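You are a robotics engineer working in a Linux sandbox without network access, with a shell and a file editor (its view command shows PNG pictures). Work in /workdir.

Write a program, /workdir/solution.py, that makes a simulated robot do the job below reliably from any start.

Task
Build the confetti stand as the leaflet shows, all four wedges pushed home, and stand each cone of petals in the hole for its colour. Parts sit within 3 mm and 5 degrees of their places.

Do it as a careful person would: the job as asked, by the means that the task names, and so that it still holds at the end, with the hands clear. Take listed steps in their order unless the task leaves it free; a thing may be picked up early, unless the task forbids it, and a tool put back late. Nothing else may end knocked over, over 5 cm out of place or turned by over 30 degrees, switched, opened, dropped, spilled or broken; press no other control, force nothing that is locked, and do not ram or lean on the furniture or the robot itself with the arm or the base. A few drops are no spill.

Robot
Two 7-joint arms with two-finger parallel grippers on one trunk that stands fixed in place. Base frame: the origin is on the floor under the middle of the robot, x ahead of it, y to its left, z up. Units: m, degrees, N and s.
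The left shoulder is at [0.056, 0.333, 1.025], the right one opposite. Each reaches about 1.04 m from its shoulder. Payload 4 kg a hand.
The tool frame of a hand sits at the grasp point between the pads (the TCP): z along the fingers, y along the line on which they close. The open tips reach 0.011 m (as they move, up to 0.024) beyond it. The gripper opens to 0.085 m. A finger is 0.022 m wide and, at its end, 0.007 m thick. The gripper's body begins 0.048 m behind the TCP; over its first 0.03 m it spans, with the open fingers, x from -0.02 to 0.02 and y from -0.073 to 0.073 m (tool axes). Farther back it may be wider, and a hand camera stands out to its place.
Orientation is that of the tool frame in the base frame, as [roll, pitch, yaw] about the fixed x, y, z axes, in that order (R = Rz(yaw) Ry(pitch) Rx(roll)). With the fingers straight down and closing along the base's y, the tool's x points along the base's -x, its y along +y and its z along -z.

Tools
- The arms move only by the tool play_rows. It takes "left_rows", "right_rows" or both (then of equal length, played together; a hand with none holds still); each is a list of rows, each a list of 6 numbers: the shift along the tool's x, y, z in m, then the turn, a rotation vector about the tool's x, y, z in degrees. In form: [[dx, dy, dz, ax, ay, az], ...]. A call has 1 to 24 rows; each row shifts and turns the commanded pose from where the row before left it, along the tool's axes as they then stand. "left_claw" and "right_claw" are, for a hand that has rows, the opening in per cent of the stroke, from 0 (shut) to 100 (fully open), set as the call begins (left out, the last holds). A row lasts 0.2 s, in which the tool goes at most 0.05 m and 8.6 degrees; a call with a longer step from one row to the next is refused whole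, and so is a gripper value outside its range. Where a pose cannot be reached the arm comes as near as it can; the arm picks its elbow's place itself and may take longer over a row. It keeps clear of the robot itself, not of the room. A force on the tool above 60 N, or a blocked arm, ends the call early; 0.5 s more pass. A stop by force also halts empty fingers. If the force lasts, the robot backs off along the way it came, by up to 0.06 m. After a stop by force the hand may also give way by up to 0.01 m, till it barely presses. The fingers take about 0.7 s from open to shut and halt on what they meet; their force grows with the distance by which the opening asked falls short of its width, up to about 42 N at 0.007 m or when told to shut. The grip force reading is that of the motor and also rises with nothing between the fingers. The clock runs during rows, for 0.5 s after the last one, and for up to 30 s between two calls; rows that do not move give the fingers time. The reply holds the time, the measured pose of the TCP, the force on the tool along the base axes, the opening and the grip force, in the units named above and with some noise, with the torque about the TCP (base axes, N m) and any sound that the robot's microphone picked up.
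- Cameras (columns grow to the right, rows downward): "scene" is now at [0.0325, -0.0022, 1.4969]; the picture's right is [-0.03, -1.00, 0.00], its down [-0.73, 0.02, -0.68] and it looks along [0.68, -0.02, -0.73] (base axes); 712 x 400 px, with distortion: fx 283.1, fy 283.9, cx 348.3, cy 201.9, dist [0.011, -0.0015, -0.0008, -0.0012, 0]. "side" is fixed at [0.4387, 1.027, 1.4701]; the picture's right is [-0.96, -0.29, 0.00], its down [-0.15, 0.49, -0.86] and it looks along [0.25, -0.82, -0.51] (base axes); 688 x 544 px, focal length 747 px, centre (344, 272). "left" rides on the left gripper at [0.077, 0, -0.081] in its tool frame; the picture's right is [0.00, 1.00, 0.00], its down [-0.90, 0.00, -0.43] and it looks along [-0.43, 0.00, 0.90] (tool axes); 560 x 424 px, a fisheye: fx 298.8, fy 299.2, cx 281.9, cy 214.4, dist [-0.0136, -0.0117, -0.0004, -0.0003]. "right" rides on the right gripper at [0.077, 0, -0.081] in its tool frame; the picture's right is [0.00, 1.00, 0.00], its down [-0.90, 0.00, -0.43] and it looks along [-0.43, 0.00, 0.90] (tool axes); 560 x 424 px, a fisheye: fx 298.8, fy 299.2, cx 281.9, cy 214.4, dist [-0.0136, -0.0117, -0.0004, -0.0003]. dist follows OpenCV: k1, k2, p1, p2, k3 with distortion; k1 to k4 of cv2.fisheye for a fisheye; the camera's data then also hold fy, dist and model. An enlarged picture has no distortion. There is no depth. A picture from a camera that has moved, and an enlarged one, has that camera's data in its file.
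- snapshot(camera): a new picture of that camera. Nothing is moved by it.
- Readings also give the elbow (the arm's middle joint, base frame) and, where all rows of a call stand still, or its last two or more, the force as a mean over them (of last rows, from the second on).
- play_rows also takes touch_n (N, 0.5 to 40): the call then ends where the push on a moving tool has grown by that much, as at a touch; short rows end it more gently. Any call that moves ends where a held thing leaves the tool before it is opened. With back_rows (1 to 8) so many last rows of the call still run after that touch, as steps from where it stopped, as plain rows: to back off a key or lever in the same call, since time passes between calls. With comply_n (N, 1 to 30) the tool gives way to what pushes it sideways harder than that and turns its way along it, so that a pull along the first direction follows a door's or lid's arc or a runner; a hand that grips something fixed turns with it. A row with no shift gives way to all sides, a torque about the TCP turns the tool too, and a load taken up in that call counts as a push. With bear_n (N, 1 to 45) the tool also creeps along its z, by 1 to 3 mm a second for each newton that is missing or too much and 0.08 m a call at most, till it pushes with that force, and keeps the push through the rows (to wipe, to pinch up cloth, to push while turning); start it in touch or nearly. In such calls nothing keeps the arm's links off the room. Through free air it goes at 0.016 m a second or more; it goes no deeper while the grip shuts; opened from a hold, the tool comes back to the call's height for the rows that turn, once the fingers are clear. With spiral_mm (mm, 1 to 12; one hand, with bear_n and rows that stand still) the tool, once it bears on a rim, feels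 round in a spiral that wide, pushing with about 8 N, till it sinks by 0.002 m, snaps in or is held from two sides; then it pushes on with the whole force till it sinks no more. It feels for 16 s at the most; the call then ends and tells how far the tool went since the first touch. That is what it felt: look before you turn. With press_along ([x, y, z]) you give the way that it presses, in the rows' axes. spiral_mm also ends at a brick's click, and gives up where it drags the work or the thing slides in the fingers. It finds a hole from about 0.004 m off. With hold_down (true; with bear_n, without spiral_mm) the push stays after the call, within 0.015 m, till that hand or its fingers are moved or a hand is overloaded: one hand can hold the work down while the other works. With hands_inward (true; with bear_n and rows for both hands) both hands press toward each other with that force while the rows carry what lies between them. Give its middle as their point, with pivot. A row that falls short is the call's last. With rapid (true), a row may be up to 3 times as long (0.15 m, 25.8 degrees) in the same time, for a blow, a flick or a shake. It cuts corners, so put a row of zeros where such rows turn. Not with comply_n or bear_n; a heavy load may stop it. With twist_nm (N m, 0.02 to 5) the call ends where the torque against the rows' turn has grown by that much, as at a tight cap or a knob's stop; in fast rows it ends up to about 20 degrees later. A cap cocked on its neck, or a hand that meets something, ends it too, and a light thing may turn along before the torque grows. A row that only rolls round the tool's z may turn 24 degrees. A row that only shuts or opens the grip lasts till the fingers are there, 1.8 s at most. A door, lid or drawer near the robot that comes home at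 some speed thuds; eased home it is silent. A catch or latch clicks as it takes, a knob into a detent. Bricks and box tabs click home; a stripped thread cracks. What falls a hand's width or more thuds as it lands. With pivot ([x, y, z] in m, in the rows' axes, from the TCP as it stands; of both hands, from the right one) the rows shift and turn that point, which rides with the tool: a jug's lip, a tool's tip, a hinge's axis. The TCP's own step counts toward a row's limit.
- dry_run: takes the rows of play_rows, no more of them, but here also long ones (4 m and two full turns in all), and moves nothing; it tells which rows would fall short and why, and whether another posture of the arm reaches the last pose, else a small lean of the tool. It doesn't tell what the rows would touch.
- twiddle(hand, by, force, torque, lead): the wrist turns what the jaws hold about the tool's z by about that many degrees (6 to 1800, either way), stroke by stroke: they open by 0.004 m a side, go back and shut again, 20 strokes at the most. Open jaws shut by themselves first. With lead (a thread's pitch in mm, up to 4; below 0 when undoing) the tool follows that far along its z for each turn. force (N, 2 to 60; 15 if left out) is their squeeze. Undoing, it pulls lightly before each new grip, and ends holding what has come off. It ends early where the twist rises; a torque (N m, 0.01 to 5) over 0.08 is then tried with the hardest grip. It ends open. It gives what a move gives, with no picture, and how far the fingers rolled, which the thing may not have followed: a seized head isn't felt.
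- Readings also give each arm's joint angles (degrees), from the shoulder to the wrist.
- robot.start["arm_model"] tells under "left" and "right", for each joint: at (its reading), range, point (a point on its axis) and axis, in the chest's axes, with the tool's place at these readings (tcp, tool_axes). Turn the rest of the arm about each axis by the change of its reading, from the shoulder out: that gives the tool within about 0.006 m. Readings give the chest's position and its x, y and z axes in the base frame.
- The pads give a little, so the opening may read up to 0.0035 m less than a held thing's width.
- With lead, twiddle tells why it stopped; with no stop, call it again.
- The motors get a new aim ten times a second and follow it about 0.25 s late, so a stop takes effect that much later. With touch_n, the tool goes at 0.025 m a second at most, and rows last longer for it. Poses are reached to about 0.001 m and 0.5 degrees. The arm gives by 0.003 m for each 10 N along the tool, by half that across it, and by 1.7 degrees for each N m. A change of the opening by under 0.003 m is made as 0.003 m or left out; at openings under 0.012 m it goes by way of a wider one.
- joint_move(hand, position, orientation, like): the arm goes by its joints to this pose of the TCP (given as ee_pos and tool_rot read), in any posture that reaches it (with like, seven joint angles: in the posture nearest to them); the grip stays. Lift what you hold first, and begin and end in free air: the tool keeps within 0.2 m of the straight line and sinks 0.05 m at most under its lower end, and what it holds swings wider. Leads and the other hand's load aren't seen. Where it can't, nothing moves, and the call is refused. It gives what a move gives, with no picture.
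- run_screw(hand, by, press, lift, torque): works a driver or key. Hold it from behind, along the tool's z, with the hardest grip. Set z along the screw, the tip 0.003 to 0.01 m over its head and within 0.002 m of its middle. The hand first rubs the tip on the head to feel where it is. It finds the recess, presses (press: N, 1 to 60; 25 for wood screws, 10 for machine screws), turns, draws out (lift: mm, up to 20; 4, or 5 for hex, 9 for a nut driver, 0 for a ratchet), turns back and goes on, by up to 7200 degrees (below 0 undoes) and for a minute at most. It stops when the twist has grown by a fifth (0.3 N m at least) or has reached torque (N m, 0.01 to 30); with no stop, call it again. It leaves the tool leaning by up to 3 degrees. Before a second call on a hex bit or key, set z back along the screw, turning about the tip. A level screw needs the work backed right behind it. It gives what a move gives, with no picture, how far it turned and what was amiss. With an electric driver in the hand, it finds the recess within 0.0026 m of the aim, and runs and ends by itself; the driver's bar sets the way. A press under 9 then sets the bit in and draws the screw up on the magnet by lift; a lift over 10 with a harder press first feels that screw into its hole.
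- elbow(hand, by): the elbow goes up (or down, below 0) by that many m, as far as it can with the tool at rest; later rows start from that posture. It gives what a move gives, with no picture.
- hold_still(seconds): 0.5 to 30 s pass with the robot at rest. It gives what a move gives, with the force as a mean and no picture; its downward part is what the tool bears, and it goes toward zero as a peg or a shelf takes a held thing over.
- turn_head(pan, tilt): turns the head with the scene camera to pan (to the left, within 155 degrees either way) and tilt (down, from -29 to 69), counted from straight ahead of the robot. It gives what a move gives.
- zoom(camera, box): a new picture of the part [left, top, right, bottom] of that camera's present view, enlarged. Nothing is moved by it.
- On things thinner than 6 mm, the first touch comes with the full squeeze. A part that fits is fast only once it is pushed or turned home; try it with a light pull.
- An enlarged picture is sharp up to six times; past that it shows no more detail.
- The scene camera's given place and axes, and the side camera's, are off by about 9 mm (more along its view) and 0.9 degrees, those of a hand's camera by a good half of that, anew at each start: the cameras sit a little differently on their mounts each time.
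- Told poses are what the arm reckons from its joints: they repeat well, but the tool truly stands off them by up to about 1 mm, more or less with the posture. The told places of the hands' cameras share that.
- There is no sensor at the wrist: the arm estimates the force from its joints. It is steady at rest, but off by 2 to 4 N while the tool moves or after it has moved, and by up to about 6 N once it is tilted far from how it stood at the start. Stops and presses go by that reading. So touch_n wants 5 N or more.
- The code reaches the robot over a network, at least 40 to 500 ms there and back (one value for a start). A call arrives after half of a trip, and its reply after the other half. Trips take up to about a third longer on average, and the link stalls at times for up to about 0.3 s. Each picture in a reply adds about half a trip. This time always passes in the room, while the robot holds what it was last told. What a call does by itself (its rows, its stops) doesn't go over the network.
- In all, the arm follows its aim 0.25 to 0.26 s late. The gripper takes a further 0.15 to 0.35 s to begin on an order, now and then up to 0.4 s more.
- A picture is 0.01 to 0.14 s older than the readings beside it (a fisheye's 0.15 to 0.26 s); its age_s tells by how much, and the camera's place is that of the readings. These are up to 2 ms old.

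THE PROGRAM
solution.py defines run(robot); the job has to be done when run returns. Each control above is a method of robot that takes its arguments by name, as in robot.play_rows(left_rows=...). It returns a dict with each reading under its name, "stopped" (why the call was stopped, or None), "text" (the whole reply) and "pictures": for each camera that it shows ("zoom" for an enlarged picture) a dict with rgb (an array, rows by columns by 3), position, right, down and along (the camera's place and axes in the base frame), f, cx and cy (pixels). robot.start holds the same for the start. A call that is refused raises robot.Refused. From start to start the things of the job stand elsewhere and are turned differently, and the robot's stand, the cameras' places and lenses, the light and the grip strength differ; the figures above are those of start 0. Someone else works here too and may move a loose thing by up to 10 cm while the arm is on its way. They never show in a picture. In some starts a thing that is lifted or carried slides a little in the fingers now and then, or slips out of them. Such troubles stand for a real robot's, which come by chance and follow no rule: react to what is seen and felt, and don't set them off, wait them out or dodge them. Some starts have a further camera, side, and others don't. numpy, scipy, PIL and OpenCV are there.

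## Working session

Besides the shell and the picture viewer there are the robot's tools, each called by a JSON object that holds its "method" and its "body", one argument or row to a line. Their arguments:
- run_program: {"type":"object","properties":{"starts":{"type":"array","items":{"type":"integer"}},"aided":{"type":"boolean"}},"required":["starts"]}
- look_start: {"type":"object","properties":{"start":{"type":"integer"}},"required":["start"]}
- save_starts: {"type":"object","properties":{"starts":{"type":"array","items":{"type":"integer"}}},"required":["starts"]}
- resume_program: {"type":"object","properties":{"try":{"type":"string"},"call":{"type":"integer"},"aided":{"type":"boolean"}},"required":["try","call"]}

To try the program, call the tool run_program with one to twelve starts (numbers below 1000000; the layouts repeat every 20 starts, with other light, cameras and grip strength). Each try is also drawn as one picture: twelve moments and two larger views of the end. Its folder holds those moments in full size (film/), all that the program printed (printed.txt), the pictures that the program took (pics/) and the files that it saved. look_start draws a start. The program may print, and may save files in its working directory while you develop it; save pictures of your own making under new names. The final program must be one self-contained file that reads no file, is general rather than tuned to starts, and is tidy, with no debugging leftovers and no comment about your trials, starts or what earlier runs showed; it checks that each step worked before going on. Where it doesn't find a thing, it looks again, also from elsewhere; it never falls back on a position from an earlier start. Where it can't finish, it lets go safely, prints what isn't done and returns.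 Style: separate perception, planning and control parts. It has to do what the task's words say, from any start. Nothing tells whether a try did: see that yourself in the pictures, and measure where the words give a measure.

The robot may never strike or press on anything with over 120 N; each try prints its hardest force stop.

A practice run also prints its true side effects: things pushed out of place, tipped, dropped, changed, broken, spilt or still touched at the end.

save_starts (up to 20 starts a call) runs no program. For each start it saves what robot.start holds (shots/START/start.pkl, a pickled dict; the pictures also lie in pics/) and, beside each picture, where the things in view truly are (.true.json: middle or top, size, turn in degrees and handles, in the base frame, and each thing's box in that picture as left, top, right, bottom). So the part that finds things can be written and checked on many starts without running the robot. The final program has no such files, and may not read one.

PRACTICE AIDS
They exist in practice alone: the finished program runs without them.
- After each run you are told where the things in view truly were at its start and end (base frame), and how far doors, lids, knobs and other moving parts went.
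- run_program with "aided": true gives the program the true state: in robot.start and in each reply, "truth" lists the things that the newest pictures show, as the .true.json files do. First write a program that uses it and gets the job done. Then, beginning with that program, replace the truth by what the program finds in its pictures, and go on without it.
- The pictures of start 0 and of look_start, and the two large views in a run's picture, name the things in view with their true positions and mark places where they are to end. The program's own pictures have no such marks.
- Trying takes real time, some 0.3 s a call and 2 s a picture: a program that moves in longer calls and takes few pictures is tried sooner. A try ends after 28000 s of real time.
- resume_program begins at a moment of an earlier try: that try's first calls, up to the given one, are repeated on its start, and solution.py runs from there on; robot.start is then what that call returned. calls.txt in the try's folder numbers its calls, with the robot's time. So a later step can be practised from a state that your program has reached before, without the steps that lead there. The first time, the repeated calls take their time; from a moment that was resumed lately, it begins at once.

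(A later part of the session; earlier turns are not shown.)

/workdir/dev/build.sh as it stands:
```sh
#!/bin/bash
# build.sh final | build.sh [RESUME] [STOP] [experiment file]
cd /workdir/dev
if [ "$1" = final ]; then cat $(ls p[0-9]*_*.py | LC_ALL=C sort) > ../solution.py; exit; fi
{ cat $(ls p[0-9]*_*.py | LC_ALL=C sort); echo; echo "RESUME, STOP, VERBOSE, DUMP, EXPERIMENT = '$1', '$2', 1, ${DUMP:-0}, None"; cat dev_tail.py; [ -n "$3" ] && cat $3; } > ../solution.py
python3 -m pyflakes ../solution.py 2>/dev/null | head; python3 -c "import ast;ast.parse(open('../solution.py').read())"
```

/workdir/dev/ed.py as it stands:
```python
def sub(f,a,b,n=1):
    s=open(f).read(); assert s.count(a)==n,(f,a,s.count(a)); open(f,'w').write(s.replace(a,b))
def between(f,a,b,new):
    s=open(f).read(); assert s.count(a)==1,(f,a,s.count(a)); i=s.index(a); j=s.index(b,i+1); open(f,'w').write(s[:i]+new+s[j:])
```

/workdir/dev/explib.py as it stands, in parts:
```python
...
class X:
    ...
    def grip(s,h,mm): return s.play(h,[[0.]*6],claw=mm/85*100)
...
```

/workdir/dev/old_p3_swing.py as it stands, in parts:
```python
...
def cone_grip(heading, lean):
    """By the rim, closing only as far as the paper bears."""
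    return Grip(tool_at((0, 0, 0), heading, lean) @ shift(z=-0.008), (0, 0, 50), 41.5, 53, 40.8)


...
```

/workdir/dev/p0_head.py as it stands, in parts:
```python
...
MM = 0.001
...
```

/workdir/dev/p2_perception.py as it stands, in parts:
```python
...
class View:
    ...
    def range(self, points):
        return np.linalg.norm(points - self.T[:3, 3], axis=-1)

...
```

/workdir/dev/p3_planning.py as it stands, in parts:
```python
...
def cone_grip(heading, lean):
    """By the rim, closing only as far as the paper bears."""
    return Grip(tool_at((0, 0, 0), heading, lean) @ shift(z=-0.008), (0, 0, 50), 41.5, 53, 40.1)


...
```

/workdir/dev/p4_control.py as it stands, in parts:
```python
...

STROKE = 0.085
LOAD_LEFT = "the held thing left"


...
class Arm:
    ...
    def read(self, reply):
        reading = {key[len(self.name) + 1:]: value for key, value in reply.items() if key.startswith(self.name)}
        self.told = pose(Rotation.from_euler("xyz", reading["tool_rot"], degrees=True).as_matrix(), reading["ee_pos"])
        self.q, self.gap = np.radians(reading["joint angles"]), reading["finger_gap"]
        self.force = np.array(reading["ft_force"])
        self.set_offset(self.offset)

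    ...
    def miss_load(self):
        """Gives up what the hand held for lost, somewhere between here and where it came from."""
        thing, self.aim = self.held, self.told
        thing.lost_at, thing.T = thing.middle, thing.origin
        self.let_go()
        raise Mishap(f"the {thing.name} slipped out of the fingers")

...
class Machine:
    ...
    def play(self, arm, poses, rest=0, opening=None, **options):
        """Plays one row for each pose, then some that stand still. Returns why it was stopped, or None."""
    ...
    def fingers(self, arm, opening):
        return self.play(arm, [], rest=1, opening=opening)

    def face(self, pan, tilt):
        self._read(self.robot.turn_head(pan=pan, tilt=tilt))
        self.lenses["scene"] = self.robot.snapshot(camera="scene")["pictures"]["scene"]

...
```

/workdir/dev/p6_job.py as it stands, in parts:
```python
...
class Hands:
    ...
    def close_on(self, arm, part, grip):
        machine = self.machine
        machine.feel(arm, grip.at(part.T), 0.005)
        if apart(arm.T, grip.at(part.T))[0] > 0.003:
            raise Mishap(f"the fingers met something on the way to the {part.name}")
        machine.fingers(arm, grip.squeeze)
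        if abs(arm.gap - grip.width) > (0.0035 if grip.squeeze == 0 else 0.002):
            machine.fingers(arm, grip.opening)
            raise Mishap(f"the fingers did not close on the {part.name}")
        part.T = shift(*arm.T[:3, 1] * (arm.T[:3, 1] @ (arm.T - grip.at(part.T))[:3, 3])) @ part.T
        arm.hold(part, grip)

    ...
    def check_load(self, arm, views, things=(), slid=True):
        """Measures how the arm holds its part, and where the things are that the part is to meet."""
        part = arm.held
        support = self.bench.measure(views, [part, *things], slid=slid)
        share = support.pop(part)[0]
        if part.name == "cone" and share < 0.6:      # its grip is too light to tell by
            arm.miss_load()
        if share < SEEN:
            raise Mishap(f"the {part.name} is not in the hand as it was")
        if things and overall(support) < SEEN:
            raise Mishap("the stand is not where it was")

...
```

```bash
cd /workdir/runs; for d in 025_*; do echo $d; grep " SQ" $d/log.txt | cut -c5-; done
```

```text
025_start17
 0 one h-55 41.6/0.2 41.6/0.4 41.6/0.6 d9 | 41.2/1.7 41.2/1.4 41.2/2.1 d10 | 41.6/0.5 41.6/1.0 41.6/0.8 d11 | 41.2/1.2 41.2/1.9 41.2/1.9 d10 | 41.2/3.0 41.2/2.4 41.2/2.6 d11
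 1 two h-55 41.6/1.5 41.6/1.5 41.6/1.9 d9 | 41.6/0.9 41.6/1.0 41.6/0.9 d8 | 41.6/1.9 41.6/1.8 41.6/1.4 d10 | 41.2/2.4 41.2/3.6 41.2/2.6 d10 | 40.5/0.1L 40.5/0.0 40.5/0.0 d17
 2 one h-55 41.6/0.4 41.6/0.3 41.6/0.1 d21 | 41.2/1.9 41.2/0.8 41.2/1.7 d8 | 41.2/0.8 41.2/1.2 41.2/0.7 d9 | 41.2/2.1 41.2/2.3 41.2/2.3 d10 | 41.2/3.2 41.2/2.8 41.2/2.7 d10
 3 two h-55 41.2/1.5 41.2/1.1 41.2/1.4 d7 | 41.2/1.3 41.2/0.5 41.2/1.3 d11 | 41.2/1.7 41.2/2.5 41.2/1.7 d10 | 41.6/0.8 41.2/0.4 41.2/0.6 d12 | 41.2/2.9 41.2/2.5 41.2/2.0 d6
 4 one h-55 41.6/1.8 41.6/1.1 41.6/1.1 d12 | 41.6/0.7 41.6/0.9 41.6/0.9 d12 | 41.2/1.1 41.2/2.2 41.2/2.0 d9 | 41.6/0.3 41.6/1.1 41.6/1.1 d10 | 41.2/2.1 41.2/2.4 41.2/2.0 d9
 5 two h-55 41.2/0.9 41.2/1.5 41.2/1.3 d6 | 41.6/0.1 41.2/0.1 41.2/0.5 d7 | 41.2/2.1 41.2/1.6 41.2/1.7 d6 | 41.2/0.8 41.2/1.1 41.2/1.3 d8 | 41.2/1.9 41.2/2.5 41.2/2.3 d7
 6 one h-55 41.2/1.0 41.2/0.6 41.2/0.5 d9 | 41.2/0.0 41.2/0.4 41.2/1.0 d14 | 41.2/2.1 41.2/1.9 41.2/1.6 d8 | 41.2/0.2 41.2/0.9 41.2/1.4 d10 | 41.2/2.4 41.2/2.1 41.2/2.4 d8
 7 two h-55 41.6/1.2 41.6/0.9 41.6/1.2 d8 | 41.6/0.4 41.6/1.3 41.6/0.9 d14 | 41.6/1.7 41.2/1.4 41.2/2.1 d12 | 41.6/1.4 41.6/0.7 41.6/1.0 d10 | 41.2/2.2 41.2/1.9 41.2/1.8 d12
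 8 one h-55 41.6/1.5 41.6/1.0 41.6/0.9 d12 | 41.6/0.3 41.6/0.5 41.6/0.7 d10 | 41.6/2.0 41.6/2.0 41.6/1.6 d13 | 41.2/2.8 41.2/2.5 41.2/2.4 d6 | 42.8/0.8LC 40.0/0.0 40.0/0.0 d19
 9 two h-56 41.6/0.7 41.6/0.8 41.6/1.0 d6 | 41.6/0.6 41.6/0.4 41.6/0.5 d7 | 41.6/1.6 41.6/1.4 41.6/1.7 d9 | 41.2/1.8 41.2/2.4 41.2/2.3 d11 | 48.3/0.5L 40.5/0.2 40.0/0.1 d14
025_start18
 0 two h-40 41.8/0.1 41.8/0.0 41.8/0.3 d14 | 41.0/2.0 41.0/1.7 41.0/0.9 d8 | 41.8/0.3 41.8/0.8 41.8/0.7 d10 | 41.0/2.6 41.0/1.7 41.0/1.9 d8 | 41.0/2.6 41.0/2.9 41.0/2.5 d12
 1 one h-40 41.8/1.4 41.8/2.3 41.8/1.6 d10 | 41.8/0.5 41.8/0.7 41.8/0.5 d7 | 41.8/2.0 41.8/1.9 41.8/2.0 d7 | 41.8/1.1 41.8/1.1 41.8/0.6 d8 | 41.0/2.4 41.0/1.8 41.0/2.3 d12
 2 two h-40 41.0/0.8 41.0/0.4 41.0/0.3 d12 | 41.0/0.1 41.0/0.6 41.0/0.1 d13 | 41.0/1.9 41.0/1.9 41.0/2.2 d10 | 41.0/0.6 41.0/1.0 41.0/0.3 d7 | 41.0/2.1 41.0/1.7 41.0/2.6 d6
 3 one h-40 41.0/1.3 41.0/1.0 41.0/1.4 d7 | 41.0/0.8 41.0/0.5 41.0/0.6 d6 | 41.0/1.5 41.0/2.0 41.0/2.4 d6 | 41.8/1.1 41.8/1.1 41.8/1.2 d6 | 41.0/2.3 41.0/2.1 41.0/2.5 d6
 4 two h-41 41.8/1.0 41.0/1.1 41.0/1.4 d7 | 41.8/0.4 41.8/0.3 41.8/0.8 d9 | 41.0/2.0 41.0/1.7 41.0/1.5 d13 | 41.8/1.0 41.8/0.9 41.8/1.0 d10 | 41.0/2.2 41.0/1.9 41.0/3.0 d9
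 5 one h-40 41.0/0.5 41.0/1.3 41.0/1.0 d8 | 41.8/0.6 41.0/0.8 41.0/0.3 d7 | 41.0/1.6 41.0/1.8 41.0/1.8 d7 | 41.0/0.4 41.0/0.7 41.0/0.6 d11 | 41.0/2.0 41.0/2.3 41.0/1.5 d8
 6 two h-40 41.0/1.3 41.0/0.6 41.0/0.8 d8 | 41.0/0.2 41.0/0.2 41.0/0.1 d11 | 41.0/2.2 41.0/1.7 41.0/1.2 d7 | 41.0/0.3 41.0/0.2 41.0/0.8 d5 | 41.0/2.0 41.0/2.3 41.0/2.4 d7
 7 one h-41 41.8/1.6 41.8/0.9 41.8/1.3 d10 | 41.8/0.9 41.8/0.3 41.8/0.8 d10 | 41.0/2.0 41.0/1.5 41.0/2.3 d7 | 41.8/0.9 41.8/0.9 41.8/1.1 d8 | 41.0/2.1 41.0/2.6 41.0/2.4 d8
 8 two h-40 41.8/0.7 41.8/0.9 41.8/1.1 d11 | 41.8/1.0 41.8/0.7 41.8/0.7 d4 | 41.8/1.8 41.0/1.9 41.0/2.0 d4 | 41.0/2.2 41.0/2.7 41.0/2.4 d7 | 40.3/0.1L 40.3/0.0 40.3/0.8 d14
 9 one h-40 41.8/0.8 41.8/0.0 41.8/0.6 d4 | 41.8/2.1 41.8/2.3 41.8/2.2 d4 | 41.8/0.8 41.8/0.4 41.8/0.7 d4 | 41.0/2.0 41.0/1.2 41.0/1.3 d5 | 41.0/2.8 41.0/2.5 41.0/2.8 d9
025_start20
 0 two h-56 41.7/0.4 41.7/0.3 41.7/1.0 d14 | 41.7/1.5 41.7/1.1 41.7/1.5 d14 | 41.7/0.3 41.7/0.4 41.7/0.4 d13 | 41.7/1.5 41.7/1.0 41.7/1.4 d11 | 41.3/1.8 41.3/1.9 41.3/2.1 d9
 1 one h-55 41.7/0.9 41.7/0.8 41.7/0.8 d19 | 41.7/0.9 41.7/0.4 41.7/0.6 d14 | 41.7/1.3 41.7/1.1 41.7/1.9 d8 | 41.3/1.9 41.3/1.8 41.3/2.0 d9 | 41.3/2.2 41.3/2.0 41.3/1.8 d9
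 2 two h-55 41.3/0.9 41.3/1.2 41.3/0.6 d15 | 41.3/0.1 41.7/0.1 41.7/0.8 d12 | 41.3/1.0 41.3/1.0 41.3/1.2 d12 | 41.3/0.6 41.3/0.7 41.3/0.9 d8 | 41.3/1.5 41.3/1.8 41.3/1.5 d15
 3 one h-54 41.7/0.9 41.3/0.9 41.3/0.9 d7 | 41.7/0.4 41.7/0.6 41.3/0.0 d7 | 41.3/1.5 41.3/1.2 41.3/1.3 d12 | 41.3/0.8 41.3/0.0 41.3/0.4 d7 | 41.3/1.5 41.3/1.9 41.3/1.6 d8
 4 two h-56 41.7/0.4 41.7/0.8 41.7/0.9 d16 | 41.7/0.4 41.7/0.3 41.7/0.5 d12 | 41.7/1.5 41.7/1.3 41.7/1.2 d10 | 41.3/2.0 41.3/2.2 41.3/1.9 d14 | 41.3/2.0 41.3/2.9 41.3/1.9 d12
 5 one h-55 41.7/0.9 41.3/0.8 41.3/0.3 d10 | 41.7/0.5 41.7/0.5 41.7/0.4 d7 | 41.3/1.8 41.3/1.3 41.3/1.7 d7 | 41.3/2.1 41.3/2.3 41.3/2.7 d16 | 41.3/2.4 41.3/2.4 41.3/1.8 d7
 6 two h-55 41.3/0.8 41.3/1.0 41.3/1.3 d9 | 41.7/0.1 41.3/0.5 41.3/0.6 d11 | 41.3/1.5 41.3/1.1 41.3/1.3 d12 | 41.3/0.7 41.3/0.8 41.3/0.5 d9 | 41.3/1.8 41.3/1.1 41.3/2.0 d10
 7 one h-55 41.7/1.1 41.7/0.2 41.7/0.6 d13 | 41.7/0.5 41.7/0.9 41.7/0.7 d12 | 41.7/1.4 41.7/1.6 41.7/1.4 d15 | 41.3/1.7 41.3/2.1 41.3/1.5 d13 | 41.3/2.2 41.3/2.6 41.7/2.5 d10
 8 two h-55 41.7/0.9 41.7/0.8 41.7/1.0 d5 | 41.7/0.5 41.7/0.5 41.7/0.1 d9 | 41.7/1.7 41.7/1.3 41.7/1.1 d6 | 41.7/1.9 41.7/1.9 41.7/2.3 d9 | 41.3/2.5 41.3/2.3 41.3/2.4 d8
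 9 one h-55 41.7/1.2 41.7/0.8 41.7/1.2 d7 | 41.7/1.0 41.7/0.3 41.7/0.2 d8 | 41.7/1.6 41.7/1.7 41.7/1.1 d10 | 41.7/2.2 41.3/1.5 41.3/2.0 d6 | 41.3/2.0 41.3/2.4 41.3/2.3 d8
025_start24
 0 two h-56 41.4/0.7 41.4/0.7 41.4/0.3 d11 | 41.1/1.3 41.1/1.7 41.1/1.3 d10 | 41.4/0.9 41.4/1.4 41.4/0.3 d13 | 41.1/1.8 41.1/2.1 41.1/1.6 d13 | 41.1/2.3 41.1/1.8 41.1/2.0 d10
 1 one h-55 41.4/1.1 41.4/0.9 41.4/0.8 d9 | 41.4/0.2 41.4/0.7 41.4/0.1 d9 | 41.1/1.0 41.1/1.3 41.1/1.6 d12 | 41.1/2.0 41.1/1.2 41.1/1.7 d15 | 41.1/2.6 41.1/2.3 41.1/1.9 d9
 2 two h-55 41.1/1.3 41.1/0.3 41.1/0.7 d9 | 41.1/0.3 41.1/0.7 41.1/0.2 d13 | 41.1/1.0 41.1/1.4 41.1/2.0 d14 | 41.1/0.8 41.1/0.5 41.1/0.1 d15 | 41.1/1.9 41.1/1.9 41.1/1.0 d8
 3 one h-55 41.1/0.9 41.1/0.2 41.1/0.5 d10 | 41.4/0.3 41.4/0.8 41.1/0.2 d10 | 41.1/1.7 41.1/1.5 41.1/1.7 d10 | 41.1/1.7 41.1/1.8 41.1/2.1 d10 | 44.8/2.0L 40.0/0.3 40.0/0.2 d8
 4 two h-55 41.1/0.7 41.4/0.3 41.4/0.1 d10 | 41.4/0.6 41.4/0.6 41.4/0.1 d10 | 41.4/1.5 41.4/1.6 41.4/1.4 d12 | 41.1/1.2 41.1/2.0 41.1/1.6 d10 | 41.1/2.1 41.1/2.2 41.1/2.0 d16
 5 one h-55 41.1/1.3 41.1/0.4 41.1/0.9 d14 | 41.4/0.2 41.4/0.3 41.4/0.3 d10 | 41.1/1.6 41.1/1.7 41.1/1.6 d7 | 41.1/2.4 41.1/1.5 41.1/1.8 d9 | 41.1/2.4 41.1/2.4 41.1/2.4 d9
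 6 two h-55 41.1/1.3 41.1/1.1 41.1/1.0 d8 | 41.1/0.2 41.1/0.2 41.1/0.6 d12 | 41.1/1.6 41.1/1.7 41.1/1.1 d9 | 41.1/0.8 41.1/0.6 41.1/0.6 d9 | 41.1/1.7 41.1/1.5 41.1/1.8 d10
 7 one h-55 41.4/1.1 41.4/0.9 41.4/1.0 d10 | 41.4/0.7 41.4/0.3 41.4/0.0 d9 | 41.1/1.3 41.1/1.5 41.1/1.5 d17 | 41.1/2.5 41.1/1.8 41.1/1.4 d14 | 41.1/2.1 41.1/2.4 41.1/2.7 d8
 8 two h-55 41.1/1.3 41.4/1.3 41.4/1.4 d5 | 41.4/0.3 41.4/0.6 41.4/0.5 d4 | 41.1/1.7 41.1/1.4 41.1/1.3 d5 | 41.1/1.5 41.1/2.1 41.1/2.2 d4 | 41.1/1.8 41.1/2.8 41.1/2.6 d5
 9 one h-55 41.4/0.8 41.4/0.8 41.4/1.3 d9 | 41.4/0.5 41.4/0.5 41.4/0.8 d5 | 41.1/2.0 41.4/1.0 41.1/1.6 d5 | 41.1/2.2 41.1/2.0 41.1/2.0 d9 | 41.1/2.4 41.1/1.8 41.1/2.0 d6
```

```bash
cd /workdir/dev; grep -n "\.force" p*.py; for s in 17 22 28 23; do echo "-- $s"; grep -n -B3 -E "^the .*(slipped|did not close)" ../runs/024_start$s/log.txt | sed -E 's/ (M|q|F)=\[[^]]*\]//g; s/ +/ /g' | cut -c1-210; grep -E "RECOVERED" ../runs/024_start$s/log.txt | head -2 | sed -E 's/ +/ /g' | cut -c1-200; done; grep -h -c UNEXPECTED ../runs/024_*/log.txt | tr '\n' ' '
```

```text
p4_control.py:29:        self.force = np.array(reading["ft_force"])
-- 17
317- #387 t=722 play_ r n=10 {'touch_n': 10} p=[ 581.6 -458.8 797.9] gap=24.4/0.2 
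318- #388 t=723 play_ r n=1 {'right_claw': 0.0} p=[ 581.7 -458.7 798. ] gap=4.8/31.4 
319- #389 t=725 play_ r n=6 p=[ 581.6 -458.7 831.5] gap=0.0/25.3 stopped in row 6 (right hand): the held thing left the tool; the commanded pose is now the 
320:the sign: the sign slipped out of the fingers
 RECOVERED base[792.4 71. 762. -0. 0. -0.1] moved 92 rack[ 766.5 -149.3 740. 0. 0. -0.2] moved 122 side[790.6 206.6 762.8 -0.2 -0.1 -0.6] moved 92 side[ 582.5 -398.5 898.2 -0.1 0.3 0.5] moved 333
 RECOVERED carrier[565.8 2.3 740. 0. 0. -1. ] moved 3
-- 22
135- #171 t=335 play_ r n=9 {'touch_n': 10} p=[ 628. -126.7 769.2] gap=69.6/0.1 
136- #172 t=337 play_ r n=1 {'right_claw': 0.0} p=[ 628.2 -126.6 769.5] gap=55.9/24.7 
137- #173 t=339 play_ r n=6 p=[ 628.3 -126.8 796.2] gap=34.3/1.6 stopped in row 5 (right hand): the held thing left the tool; the commanded pose is now the 
138:the lower shelf: the shelf slipped out of the fingers
 RECOVERED
 RECOVERED wedge[ 564.2 -245.4 740. 0. 0. -20.1] moved 94
-- 28
170- #227 t=413 play_ r n=1 {'right_claw': 0.0} p=[628.1 -90. 771.7] gap=56.0/43.5 
171- #228 t=415 play_ r n=6 p=[627.8 -89.7 803.4] gap=56.0/43.9 
172- #229 t=416 play_ r n=10 p=[646. -85.7 879.9] gap=0.0/12.1 stopped in row 4 (right hand): the held thing left the tool; the commanded pose is now the 
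173:the lower shelf: the shelf slipped out of the fingers
 RECOVERED shelf[633.8 -11.3 753.5 2.2 179.8 -0.1] moved 11
 RECOVERED
-- 23
175- #231 t=521 play_ r n=7 {'touch_n': 10} p=[ 516.1 -308.3 773.9] gap=22.8/0.1 
176- #232 t=523 play_ r n=1 {'right_claw': 0.0} p=[ 516.3 -308.1 774.1] gap=0.0/17.6 
177- #233 t=524 play_ r n=1 {'right_claw': 27.1} p=[ 516.3 -308.1 774.1] gap=22.8/0.0 
178:the upper right wedge: the fingers did not close on the wedge
 RECOVERED carrier[570. 2.3 739.9 -0. -0. 1.5] moved 3 wedge[ 502.6 -323.9 740. 0. 0. -5.8] moved 32
 RECOVERED cone?[618.6 474.9 856.5 -0.1 0. 0.7] moved 0
0 0 0 0 0 0 0 0 0 0 0 0 
```

```bash
cd /workdir/dev; python3 - <<'E'
from ed import *
sub('p4_control.py','''        self.q, self.gap = np.radians(reading["joint angles"]), reading["finger_gap"]
        self.force = np.array(reading["ft_force"])
''','''        self.q = np.radians(reading["joint angles"])
        self.gap, self.effort = reading["finger_gap"], reading["gripper_force"]
''')
sub('p4_control.py','''    def face(self, pan, tilt):''','''    def squeezes(self, arm):
        """Whether the fingers press on something, by the mean of a few readings."""
        efforts = []
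        for _ in range(3):
            self.play(arm, [], rest=1)
            efforts.append(arm.effort)
        return np.mean(efforts) > LIGHTEST_GRIP

    def pinch(self, arm, opening):
        """Closes on paper: to that opening, then afresh and ever a little further till the fingers just press."""
        for further in (0, 0.15, 0.3, 0.45, 0.7, 1.0):
            self.fingers(arm, opening - further * MM)
            if self.squeezes(arm):
                return
            self.fingers(arm, opening + 0.004)

    def face(self, pan, tilt):''')
sub('p4_control.py','''STROKE = 0.085
''','''STROKE = 0.085
LIGHTEST_GRIP = 0.45                                 # N
''')
sub('p6_job.py','''        machine.fingers(arm, grip.squeeze)
''','''        (machine.pinch if grip.squeeze else machine.fingers)(arm, grip.squeeze)
''')
sub('p6_job.py','''        if part.name == "cone" and share < 0.6:      # its grip is too light to tell by
            arm.miss_load()
''','''        if arm.way.squeeze and share < 0.6 and not self.machine.squeezes(arm):
            arm.miss_load()
''')
sub('p3_planning.py','41.5, 53, 40.1)','41.5, 53, 40.8)')
E
DUMP=1 ./build.sh
```

```text
(no output)
```

{"method": "run_program", "body": {
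  "starts": [27,29,30,31,32,33,34,35,36,37]
}}

```text
start 27: the program ran to its end; ended at 1327 s after 627 calls; force stops 0; side effects: none; picture: runs/026_start27/film.png
truly, at the start (base frame, m): stand base middle [0.788, -0.016, 0.751], turned -94.0 degrees; stand side middle [0.782, -0.244, 0.845], turned -100.0 degrees; stand side middle [0.772, -0.303, 0.845], turned -100.0 degrees; front rail middle [0.742, -0.411, 0.761], turned -1.0 degrees; sign board middle [0.741, -0.461, 0.772], turned -1.0 degrees; cone shelf middle [0.533, -0.012, 0.758], turned -91.0 degrees; locking wedge middle [0.535, -0.219, 0.747], turned 72.0 degrees; locking wedge middle [0.558, -0.292, 0.747], turned -121.0 degrees; cone shelf middle [0.619, -0.013, 0.758], turned -91.0 degrees; locking wedge middle [0.643, -0.308, 0.747], turned 85.0 degrees; locking wedge middle [0.613, -0.253, 0.747], turned -65.0 degrees; confetti cone middle [0.616, 0.384, 0.802], turned -80.0 degrees; confetti cone middle [0.699, 0.326, 0.802], turned -30.0 degrees; confetti cone middle [0.545, 0.372, 0.802], turned 20.0 degrees; confetti cone middle [0.641, 0.242, 0.802], turned 70.0 degrees; confetti cone middle [0.77, 0.338, 0.802], turned 120.0 degrees
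truly, at the end (base frame, m): stand base middle [0.788, -0.016, 0.751], turned -94.0 degrees; stand side middle [0.794, 0.119, 0.847], turned -93.0 degrees; stand side middle [0.777, -0.151, 0.848], turned -93.0 degrees; front rail middle [0.707, -0.012, 0.787], turned 86.0 degrees; sign board middle [0.863, -0.021, 0.947], turned 86.0 degrees; cone shelf middle [0.817, -0.018, 0.893], turned -94.0 degrees; locking wedge middle [0.825, 0.119, 0.904], turned 88.0 degrees; locking wedge middle [0.808, -0.154, 0.905], turned -93.0 degrees; cone shelf middle [0.752, -0.014, 0.853], turned -94.0 degrees; locking wedge middle [0.76, 0.122, 0.864], turned 87.0 degrees; locking wedge middle [0.743, -0.151, 0.865], turned -93.0 degrees; confetti cone middle [0.82, 0.03, 0.865], turned -79.0 degrees; confetti cone middle [0.757, 0.032, 0.825], turned -26.0 degrees; confetti cone middle [0.812, -0.113, 0.865], turned 19.0 degrees; confetti cone middle [0.749, -0.061, 0.825], turned 72.0 degrees; confetti cone middle [0.758, 0.082, 0.824], turned 124.0 degrees
The stand is built and filled.
== end t=1326 calls=627 real=1707 left: 0

start 29: the program ran to its end; ended at 1124 s after 613 calls; force stops 0; side effects: none; picture: runs/026_start29/film.png
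truly, at the start (base frame, m): stand base middle [0.808, -0.006, 0.751], turned -91.0 degrees; stand side middle [0.811, -0.227, 0.845], turned -83.0 degrees; stand side middle [0.818, -0.286, 0.845], turned -83.0 degrees; front rail middle [0.757, -0.389, 0.761], turned 0.0 degrees; sign board middle [0.756, -0.439, 0.772], turned 0.0 degrees; cone shelf middle [0.552, 0.007, 0.758], turned -88.0 degrees; locking wedge middle [0.649, -0.214, 0.747], turned 52.0 degrees; locking wedge middle [0.659, -0.309, 0.747], turned -109.0 degrees; cone shelf middle [0.638, 0.011, 0.758], turned -88.0 degrees; locking wedge middle [0.53, -0.202, 0.747], turned 117.0 degrees; locking wedge middle [0.605, -0.195, 0.747], turned -99.0 degrees; confetti cone middle [0.612, 0.384, 0.802], turned -88.0 degrees; confetti cone middle [0.686, 0.314, 0.802], turned -38.0 degrees; confetti cone middle [0.54, 0.382, 0.802], turned 12.0 degrees; confetti cone middle [0.616, 0.24, 0.802], turned 62.0 degrees; confetti cone middle [0.758, 0.316, 0.802], turned 112.0 degrees
truly, at the end (base frame, m): stand base middle [0.808, -0.006, 0.751], turned -91.0 degrees; stand side middle [0.809, 0.128, 0.847], turned -91.0 degrees; stand side middle [0.803, -0.141, 0.847], turned -91.0 degrees; front rail middle [0.728, -0.005, 0.787], turned 89.0 degrees; sign board middle [0.884, -0.008, 0.947], turned 89.0 degrees; cone shelf middle [0.837, -0.007, 0.892], turned -91.0 degrees; locking wedge middle [0.775, 0.131, 0.864], turned 89.0 degrees; locking wedge middle [0.769, -0.143, 0.864], turned -91.0 degrees; cone shelf middle [0.772, -0.006, 0.852], turned -91.0 degrees; locking wedge middle [0.84, 0.13, 0.904], turned 90.0 degrees; locking wedge middle [0.834, -0.144, 0.904], turned -92.0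 degrees; confetti cone middle [0.838, 0.041, 0.865], turned -91.0 degrees; confetti cone middle [0.772, 0.042, 0.825], turned -39.0 degrees; confetti cone middle [0.835, -0.103, 0.865], turned 7.0 degrees; confetti cone middle [0.771, -0.053, 0.825], turned 58.0 degrees; confetti cone middle [0.775, 0.09, 0.825], turned 111.0 degrees
The stand is built and filled.
== end t=1124 calls=613 real=1559 left: 0

start 30: the program ran to its end; ended at 1233 s after 610 calls; force stops 0; side effects: none; picture: runs/026_start30/film.png
truly, at the start (base frame, m): stand base middle [0.788, -0.028, 0.751], turned -88.0 degrees; stand side middle [0.725, -0.253, 0.845], turned -86.0 degrees; stand side middle [0.729, -0.313, 0.845], turned -86.0 degrees; front rail middle [0.747, -0.401, 0.761], turned -10.0 degrees; sign board middle [0.738, -0.45, 0.772], turned -10.0 degrees; cone shelf middle [0.532, 0.024, 0.758], turned -86.0 degrees; locking wedge middle [0.521, -0.243, 0.747], turned 107.0 degrees; locking wedge middle [0.54, -0.328, 0.747], turned -83.0 degrees; cone shelf middle [0.618, 0.03, 0.758], turned -86.0 degrees; locking wedge middle [0.65, -0.188, 0.747], turned 74.0 degrees; locking wedge middle [0.565, -0.225, 0.747], turned -62.0 degrees; confetti cone middle [0.671, 0.423, 0.802], turned -71.0 degrees; confetti cone middle [0.762, 0.379, 0.802], turned -21.0 degrees; confetti cone middle [0.603, 0.4, 0.802], turned 29.0 degrees; confetti cone middle [0.718, 0.287, 0.802], turned 79.0 degrees; confetti cone middle [0.83, 0.402, 0.802], turned 129.0 degrees
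truly, at the end (base frame, m): stand base middle [0.788, -0.028, 0.751], turned -88.0 degrees; stand side middle [0.78, 0.107, 0.847], turned -88.0 degrees; stand side middle [0.792, -0.162, 0.847], turned -87.0 degrees; front rail middle [0.709, -0.031, 0.787], turned 92.0 degrees; sign board middle [0.864, -0.024, 0.947], turned 92.0 degrees; cone shelf middle [0.818, -0.026, 0.892], turned -88.0 degrees; locking wedge middle [0.812, 0.111, 0.904], turned 93.0 degrees; locking wedge middle [0.823, -0.163, 0.904], turned -88.0 degrees; cone shelf middle [0.753, -0.029, 0.852], turned -88.0 degrees; locking wedge middle [0.747, 0.107, 0.864], turned 92.0 degrees; locking wedge middle [0.759, -0.166, 0.864], turned -87.0 degrees; confetti cone middle [0.816, 0.023, 0.865], turned -73.0 degrees; confetti cone middle [0.75, 0.019, 0.825], turned -20.0 degrees; confetti cone middle [0.822, -0.122, 0.865], turned 25.0 degrees; confetti cone middle [0.754, -0.077, 0.825], turned 77.0 degrees; confetti cone middle [0.748, 0.067, 0.824], turned 130.0 degrees
The stand is built and filled.
== end t=1232 calls=610 real=1625 left: 0

start 31: the program ran to its end; ended at 1219 s after 668 calls; force stops 0; side effects: none; picture: runs/026_start31/film.png
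truly, at the start (base frame, m): stand base middle [0.795, -0.004, 0.751], turned -90.0 degrees; stand side middle [0.816, -0.229, 0.845], turned -85.0 degrees; stand side middle [0.822, -0.289, 0.845], turned -85.0 degrees; front rail middle [0.681, -0.406, 0.761], turned -18.0 degrees; sign board middle [0.665, -0.453, 0.772], turned -18.0 degrees; cone shelf middle [0.555, -0.012, 0.758], turned -92.0 degrees; locking wedge middle [0.552, -0.236, 0.747], turned 78.0 degrees; locking wedge middle [0.513, -0.232, 0.747], turned -98.0 degrees; cone shelf middle [0.641, -0.015, 0.758], turned -92.0 degrees; locking wedge middle [0.67, -0.3, 0.747], turned 78.0 degrees; locking wedge middle [0.684, -0.234, 0.747], turned -85.0 degrees; confetti cone middle [0.639, 0.428, 0.802], turned -91.0 degrees; confetti cone middle [0.71, 0.354, 0.802], turned -41.0 degrees; confetti cone middle [0.567, 0.429, 0.802], turned 9.0 degrees; confetti cone middle [0.636, 0.284, 0.802], turned 59.0 degrees; confetti cone middle [0.782, 0.353, 0.802], turned 109.0 degrees
truly, at the end (base frame, m): stand base middle [0.795, -0.004, 0.751], turned -90.0 degrees; stand side middle [0.792, 0.132, 0.847], turned -90.0 degrees; stand side middle [0.792, -0.138, 0.847], turned -90.0 degrees; front rail middle [0.714, -0.003, 0.787], turned 90.0 degrees; sign board middle [0.87, -0.003, 0.947], turned 90.0 degrees; cone shelf middle [0.824, -0.004, 0.892], turned -90.0 degrees; locking wedge middle [0.823, 0.133, 0.904], turned 90.0 degrees; locking wedge middle [0.823, -0.141, 0.904], turned -90.0 degrees; cone shelf middle [0.759, -0.004, 0.852], turned -90.0 degrees; locking wedge middle [0.758, 0.133, 0.864], turned 90.0 degrees; locking wedge middle [0.759, -0.14, 0.864], turned -89.0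 degrees; confetti cone middle [0.824, 0.043, 0.865], turned -91.0 degrees; confetti cone middle [0.758, 0.045, 0.825], turned -37.0 degrees; confetti cone middle [0.825, -0.1, 0.865], turned 9.0 degrees; confetti cone middle [0.758, -0.051, 0.825], turned 60.0 degrees; confetti cone middle [0.759, 0.093, 0.825], turned 112.0 degrees
the front rail: the rail slipped out of the fingers
The stand is built and filled.
== end t=1218 calls=668 real=1666 left: 0

start 32: the program ran to its end; ended at 1154 s after 634 calls; force stops 0; side effects: none; picture: runs/026_start32/film.png
truly, at the start (base frame, m): stand base middle [0.791, -0.012, 0.751], turned -94.0 degrees; stand side middle [0.859, -0.237, 0.845], turned -82.0 degrees; stand side middle [0.868, -0.296, 0.845], turned -82.0 degrees; front rail middle [0.779, -0.367, 0.761], turned -2.0 degrees; sign board middle [0.777, -0.417, 0.772], turned -2.0 degrees; cone shelf middle [0.538, -0.031, 0.758], turned -94.0 degrees; locking wedge middle [0.527, -0.253, 0.747], turned 93.0 degrees; locking wedge middle [0.658, -0.314, 0.747], turned -90.0 degrees; cone shelf middle [0.624, -0.036, 0.758], turned -94.0 degrees; locking wedge middle [0.612, -0.257, 0.747], turned 84.0 degrees; locking wedge middle [0.688, -0.242, 0.747], turned -108.0 degrees; confetti cone middle [0.629, 0.392, 0.802], turned -97.0 degrees; confetti cone middle [0.691, 0.311, 0.802], turned -47.0 degrees; confetti cone middle [0.558, 0.401, 0.802], turned 3.0 degrees; confetti cone middle [0.611, 0.249, 0.802], turned 53.0 degrees; confetti cone middle [0.763, 0.302, 0.802], turned 103.0 degrees
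truly, at the end (base frame, m): stand base middle [0.791, -0.012, 0.751], turned -94.0 degrees; stand side middle [0.797, 0.123, 0.847], turned -94.0 degrees; stand side middle [0.78, -0.146, 0.847], turned -94.0 degrees; front rail middle [0.711, -0.006, 0.787], turned 86.0 degrees; sign board middle [0.866, -0.016, 0.947], turned 86.0 degrees; cone shelf middle [0.82, -0.013, 0.892], turned -94.0 degrees; locking wedge middle [0.828, 0.124, 0.904], turned 87.0 degrees; locking wedge middle [0.746, -0.146, 0.864], turned -94.0 degrees; cone shelf middle [0.755, -0.009, 0.852], turned -94.0 degrees; locking wedge middle [0.764, 0.127, 0.864], turned 86.0 degrees; locking wedge middle [0.811, -0.15, 0.904], turned -94.0 degrees; confetti cone middle [0.822, 0.034, 0.865], turned -99.0 degrees; confetti cone middle [0.758, 0.039, 0.825], turned -41.0 degrees; confetti cone middle [0.815, -0.109, 0.865], turned 4.0 degrees; confetti cone middle [0.752, -0.058, 0.825], turned 56.0 degrees; confetti cone middle [0.761, 0.087, 0.825], turned 109.0 degrees
The stand is built and filled.
== end t=1154 calls=634 real=1641 left: 0

start 33: the program ran to its end; ended at 1162 s after 639 calls; force stops 0; side effects: none; picture: runs/026_start33/film.png
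truly, at the start (base frame, m): stand base middle [0.796, -0.002, 0.751], turned -86.0 degrees; stand side middle [0.729, -0.223, 0.845], turned -92.0 degrees; stand side middle [0.726, -0.283, 0.845], turned -92.0 degrees; front rail middle [0.717, -0.388, 0.761], turned 10.0 degrees; sign board middle [0.726, -0.437, 0.772], turned 10.0 degrees; cone shelf middle [0.536, 0.016, 0.758], turned -93.0 degrees; locking wedge middle [0.527, -0.237, 0.747], turned 66.0 degrees; locking wedge middle [0.511, -0.335, 0.747], turned -82.0 degrees; cone shelf middle [0.622, 0.011, 0.758], turned -93.0 degrees; locking wedge middle [0.573, -0.243, 0.747], turned 104.0 degrees; locking wedge middle [0.6, -0.311, 0.747], turned -84.0 degrees; confetti cone middle [0.66, 0.424, 0.802], turned -75.0 degrees; confetti cone middle [0.748, 0.373, 0.802], turned -25.0 degrees; confetti cone middle [0.59, 0.406, 0.802], turned 25.0 degrees; confetti cone middle [0.696, 0.285, 0.802], turned 75.0 degrees; confetti cone middle [0.817, 0.391, 0.802], turned 125.0 degrees
truly, at the end (base frame, m): stand base middle [0.796, -0.002, 0.751], turned -86.0 degrees; stand side middle [0.784, 0.132, 0.847], turned -86.0 degrees; stand side middle [0.803, -0.137, 0.847], turned -86.0 degrees; front rail middle [0.716, -0.008, 0.787], turned 94.0 degrees; sign board middle [0.871, 0.003, 0.947], turned 94.0 degrees; cone shelf middle [0.824, 0.0, 0.892], turned -86.0 degrees; locking wedge middle [0.75, 0.131, 0.864], turned 94.0 degrees; locking wedge middle [0.77, -0.141, 0.864], turned -85.0 degrees; cone shelf middle [0.76, -0.005, 0.852], turned -86.0 degrees; locking wedge middle [0.814, 0.137, 0.904], turned 95.0 degrees; locking wedge middle [0.834, -0.136, 0.904], turned -86.0 degrees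; confetti cone middle [0.823, 0.049, 0.865], turned -74.0 degrees; confetti cone middle [0.748, 0.373, 0.802], turned -24.0 degrees; confetti cone middle [0.832, -0.095, 0.865], turned 26.0 degrees; confetti cone middle [0.761, -0.054, 0.825], turned 74.0 degrees; confetti cone middle [0.817, 0.391, 0.802], turned 125.0 degrees
cone 2 from the right on the lower shelf: the cone does not sit in its place
cone 2 from the right on the lower shelf: the cone does not sit in its place
cone 2 from the right on the lower shelf: the cone does not sit in its place
cone 2 from the right on the lower shelf: the cone does not sit in its place
cone 2 from the right on the lower shelf: the cone does not sit in its place
cone 2 from the right on the lower shelf: the cone does not sit in its place
cone 2 from the right on the lower shelf: the cone does not sit in its place
Not done: cone 2 from the right on the lower shelf, cone 3 from the right on the lower shelf, cone 4 from the right on the lower shelf, cone 5 from the right on the lower shelf
== end t=1161 calls=639 real=1639 left: 4

start 34: the program ran to its end; ended at 1355 s after 666 calls; force stops 0; side effects: none; picture: runs/026_start34/film.png
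truly, at the start (base frame, m): stand base middle [0.784, -0.013, 0.751], turned -92.0 degrees; stand side middle [0.805, -0.239, 0.845], turned -92.0 degrees; stand side middle [0.804, -0.299, 0.845], turned -92.0 degrees; front rail middle [0.757, -0.384, 0.761], turned 1.0 degrees; sign board middle [0.758, -0.434, 0.772], turned 1.0 degrees; cone shelf middle [0.536, -0.023, 0.758], turned -85.0 degrees; locking wedge middle [0.505, -0.282, 0.747], turned 91.0 degrees; locking wedge middle [0.663, -0.32, 0.747], turned -100.0 degrees; cone shelf middle [0.622, -0.016, 0.758], turned -85.0 degrees; locking wedge middle [0.638, -0.237, 0.747], turned 107.0 degrees; locking wedge middle [0.575, -0.248, 0.747], turned -113.0 degrees; confetti cone middle [0.61, 0.385, 0.802], turned -94.0 degrees; confetti cone middle [0.677, 0.308, 0.802], turned -44.0 degrees; confetti cone middle [0.538, 0.39, 0.802], turned 6.0 degrees; confetti cone middle [0.6, 0.241, 0.802], turned 56.0 degrees; confetti cone middle [0.748, 0.304, 0.802], turned 106.0 degrees
truly, at the end (base frame, m): stand base middle [0.784, -0.013, 0.751], turned -92.0 degrees; stand side middle [0.785, 0.122, 0.847], turned -92.0 degrees; stand side middle [0.777, -0.147, 0.847], turned -92.0 degrees; front rail middle [0.703, -0.01, 0.787], turned 88.0 degrees; sign board middle [0.859, -0.015, 0.947], turned 88.0 degrees; cone shelf middle [0.813, -0.013, 0.892], turned -92.0 degrees; locking wedge middle [0.817, 0.123, 0.904], turned 89.0 degrees; locking wedge middle [0.808, -0.15, 0.904], turned -92.0 degrees; cone shelf middle [0.747, -0.011, 0.852], turned -92.0 degrees; locking wedge middle [0.752, 0.125, 0.864], turned 88.0 degrees; locking wedge middle [0.744, -0.148, 0.864], turned -91.0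 degrees; confetti cone middle [0.815, 0.033, 0.866], turned -91.0 degrees; confetti cone middle [0.749, 0.036, 0.825], turned -39.0 degrees; confetti cone middle [0.81, -0.109, 0.865], turned 7.0 degrees; confetti cone middle [0.747, -0.06, 0.825], turned 59.0 degrees; confetti cone middle [0.751, 0.085, 0.824], turned 111.0 degrees
the front rail: the rail slipped out of the fingers
The stand is built and filled.
== end t=1354 calls=666 real=1765 left: 0

start 35: the program ran to its end; ended at 1221 s after 625 calls; force stops 0; side effects: none; picture: runs/026_start35/film.png
truly, at the start (base frame, m): stand base middle [0.784, -0.025, 0.751], turned -94.0 degrees; stand side middle [0.78, -0.25, 0.845], turned -90.0 degrees; stand side middle [0.781, -0.31, 0.845], turned -90.0 degrees; front rail middle [0.722, -0.401, 0.761], turned 9.0 degrees; sign board middle [0.73, -0.45, 0.772], turned 9.0 degrees; cone shelf middle [0.525, -0.036, 0.758], turned -91.0 degrees; locking wedge middle [0.559, -0.24, 0.747], turned 110.0 degrees; locking wedge middle [0.636, -0.27, 0.747], turned -99.0 degrees; cone shelf middle [0.611, -0.037, 0.758], turned -91.0 degrees; locking wedge middle [0.597, -0.254, 0.747], turned 91.0 degrees; locking wedge middle [0.55, -0.295, 0.747], turned -111.0 degrees; confetti cone middle [0.652, 0.434, 0.802], turned -97.0 degrees; confetti cone middle [0.714, 0.353, 0.802], turned -47.0 degrees; confetti cone middle [0.58, 0.443, 0.802], turned 3.0 degrees; confetti cone middle [0.634, 0.291, 0.802], turned 53.0 degrees; confetti cone middle [0.786, 0.344, 0.802], turned 103.0 degrees
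truly, at the end (base frame, m): stand base middle [0.784, -0.025, 0.751], turned -94.0 degrees; stand side middle [0.792, 0.11, 0.847], turned -94.0 degrees; stand side middle [0.773, -0.159, 0.847], turned -94.0 degrees; front rail middle [0.704, -0.019, 0.787], turned 86.0 degrees; sign board middle [0.86, -0.03, 0.947], turned 86.0 degrees; cone shelf middle [0.813, -0.026, 0.892], turned -94.0 degrees; locking wedge middle [0.758, 0.115, 0.864], turned 86.0 degrees; locking wedge middle [0.739, -0.158, 0.864], turned -94.0 degrees; cone shelf middle [0.748, -0.022, 0.852], turned -94.0 degrees; locking wedge middle [0.823, 0.111, 0.904], turned 87.0 degrees; locking wedge middle [0.804, -0.163, 0.904], turned -94.0 degrees; confetti cone middle [0.817, 0.022, 0.865], turned -94.0 degrees; confetti cone middle [0.752, 0.027, 0.825], turned -42.0 degrees; confetti cone middle [0.807, -0.122, 0.865], turned 3.0 degrees; confetti cone middle [0.745, -0.07, 0.825], turned 56.0 degrees; confetti cone middle [0.753, 0.073, 0.825], turned 153.0 degrees
cone 5 from the right on the lower shelf: the cone does not sit in its place
The stand is built and filled.
== end t=1221 calls=625 real=1685 left: 0

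start 36: the program ran to its end; ended at 1078 s after 615 calls; force stops 0; side effects: none; picture: runs/026_start36/film.png
truly, at the start (base frame, m): stand base middle [0.796, -0.031, 0.751], turned -90.0 degrees; stand side middle [0.732, -0.249, 0.845], turned -86.0 degrees; stand side middle [0.737, -0.309, 0.845], turned -86.0 degrees; front rail middle [0.763, -0.414, 0.761], turned 0.0 degrees; sign board middle [0.763, -0.464, 0.772], turned 0.0 degrees; cone shelf middle [0.543, 0.016, 0.758], turned -86.0 degrees; locking wedge middle [0.559, -0.253, 0.747], turned 111.0 degrees; locking wedge middle [0.554, -0.33, 0.747], turned -70.0 degrees; cone shelf middle [0.629, 0.023, 0.758], turned -86.0 degrees; locking wedge middle [0.606, -0.213, 0.747], turned 97.0 degrees; locking wedge middle [0.605, -0.312, 0.747], turned -95.0 degrees; confetti cone middle [0.651, 0.398, 0.802], turned -88.0 degrees; confetti cone middle [0.725, 0.329, 0.802], turned -38.0 degrees; confetti cone middle [0.579, 0.396, 0.802], turned 12.0 degrees; confetti cone middle [0.656, 0.255, 0.802], turned 62.0 degrees; confetti cone middle [0.797, 0.331, 0.802], turned 112.0 degrees
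truly, at the end (base frame, m): stand base middle [0.796, -0.031, 0.751], turned -90.0 degrees; stand side middle [0.795, 0.104, 0.847], turned -90.0 degrees; stand side middle [0.793, -0.166, 0.847], turned -90.0 degrees; front rail middle [0.716, -0.031, 0.787], turned 90.0 degrees; sign board middle [0.871, -0.031, 0.947], turned 90.0 degrees; cone shelf middle [0.825, -0.031, 0.892], turned -90.0 degrees; locking wedge middle [0.826, 0.106, 0.904], turned 90.0 degrees; locking wedge middle [0.824, -0.168, 0.904], turned -91.0 degrees; cone shelf middle [0.76, -0.031, 0.852], turned -90.0 degrees; locking wedge middle [0.761, 0.106, 0.864], turned 90.0 degrees; locking wedge middle [0.759, -0.167, 0.864], turned -90.0 degrees; confetti cone middle [0.825, 0.017, 0.865], turned -91.0 degrees; confetti cone middle [0.761, 0.018, 0.825], turned -38.0 degrees; confetti cone middle [0.825, -0.127, 0.865], turned 8.0 degrees; confetti cone middle [0.76, -0.079, 0.825], turned 59.0 degrees; confetti cone middle [0.761, 0.065, 0.825], turned 112.0 degrees
The stand is built and filled.
== end t=1078 calls=615 real=1563 left: 0

start 37: the program ran to its end; ended at 1162 s after 607 calls; force stops 0; side effects: none; picture: runs/026_start37/film.png
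truly, at the start (base frame, m): stand base middle [0.776, -0.009, 0.751], turned -91.0 degrees; stand side middle [0.732, -0.234, 0.845], turned -100.0 degrees; stand side middle [0.721, -0.293, 0.845], turned -100.0 degrees; front rail middle [0.664, -0.403, 0.761], turned 3.0 degrees; sign board middle [0.667, -0.453, 0.772], turned 3.0 degrees; cone shelf middle [0.524, 0.003, 0.758], turned -91.0 degrees; locking wedge middle [0.512, -0.248, 0.747], turned 103.0 degrees; locking wedge middle [0.558, -0.28, 0.747], turned -123.0 degrees; cone shelf middle [0.61, 0.002, 0.758], turned -91.0 degrees; locking wedge middle [0.602, -0.205, 0.747], turned 90.0 degrees; locking wedge middle [0.602, -0.326, 0.747], turned -90.0 degrees; confetti cone middle [0.626, 0.398, 0.802], turned -72.0 degrees; confetti cone middle [0.717, 0.352, 0.802], turned -22.0 degrees; confetti cone middle [0.558, 0.375, 0.802], turned 28.0 degrees; confetti cone middle [0.672, 0.261, 0.802], turned 78.0 degrees; confetti cone middle [0.786, 0.375, 0.802], turned 128.0 degrees
truly, at the end (base frame, m): stand base middle [0.776, -0.009, 0.751], turned -91.0 degrees; stand side middle [0.777, 0.126, 0.847], turned -91.0 degrees; stand side middle [0.772, -0.144, 0.847], turned -91.0 degrees; front rail middle [0.696, -0.008, 0.787], turned 89.0 degrees; sign board middle [0.852, -0.01, 0.947], turned 89.0 degrees; cone shelf middle [0.806, -0.01, 0.892], turned -91.0 degrees; locking wedge middle [0.808, 0.127, 0.904], turned 89.0 degrees; locking wedge middle [0.738, -0.146, 0.864], turned -91.0 degrees; cone shelf middle [0.74, -0.009, 0.852], turned -91.0 degrees; locking wedge middle [0.743, 0.128, 0.864], turned 89.0 degrees; locking wedge middle [0.803, -0.147, 0.904], turned -91.0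 degrees; confetti cone middle [0.806, 0.037, 0.865], turned -77.0 degrees; confetti cone middle [0.74, 0.039, 0.825], turned -23.0 degrees; confetti cone middle [0.804, -0.106, 0.865], turned 23.0 degrees; confetti cone middle [0.74, -0.056, 0.825], turned 74.0 degrees; confetti cone middle [0.743, 0.088, 0.824], turned 126.0 degrees
The stand is built and filled.
== end t=1161 calls=607 real=1570 left: 0
```

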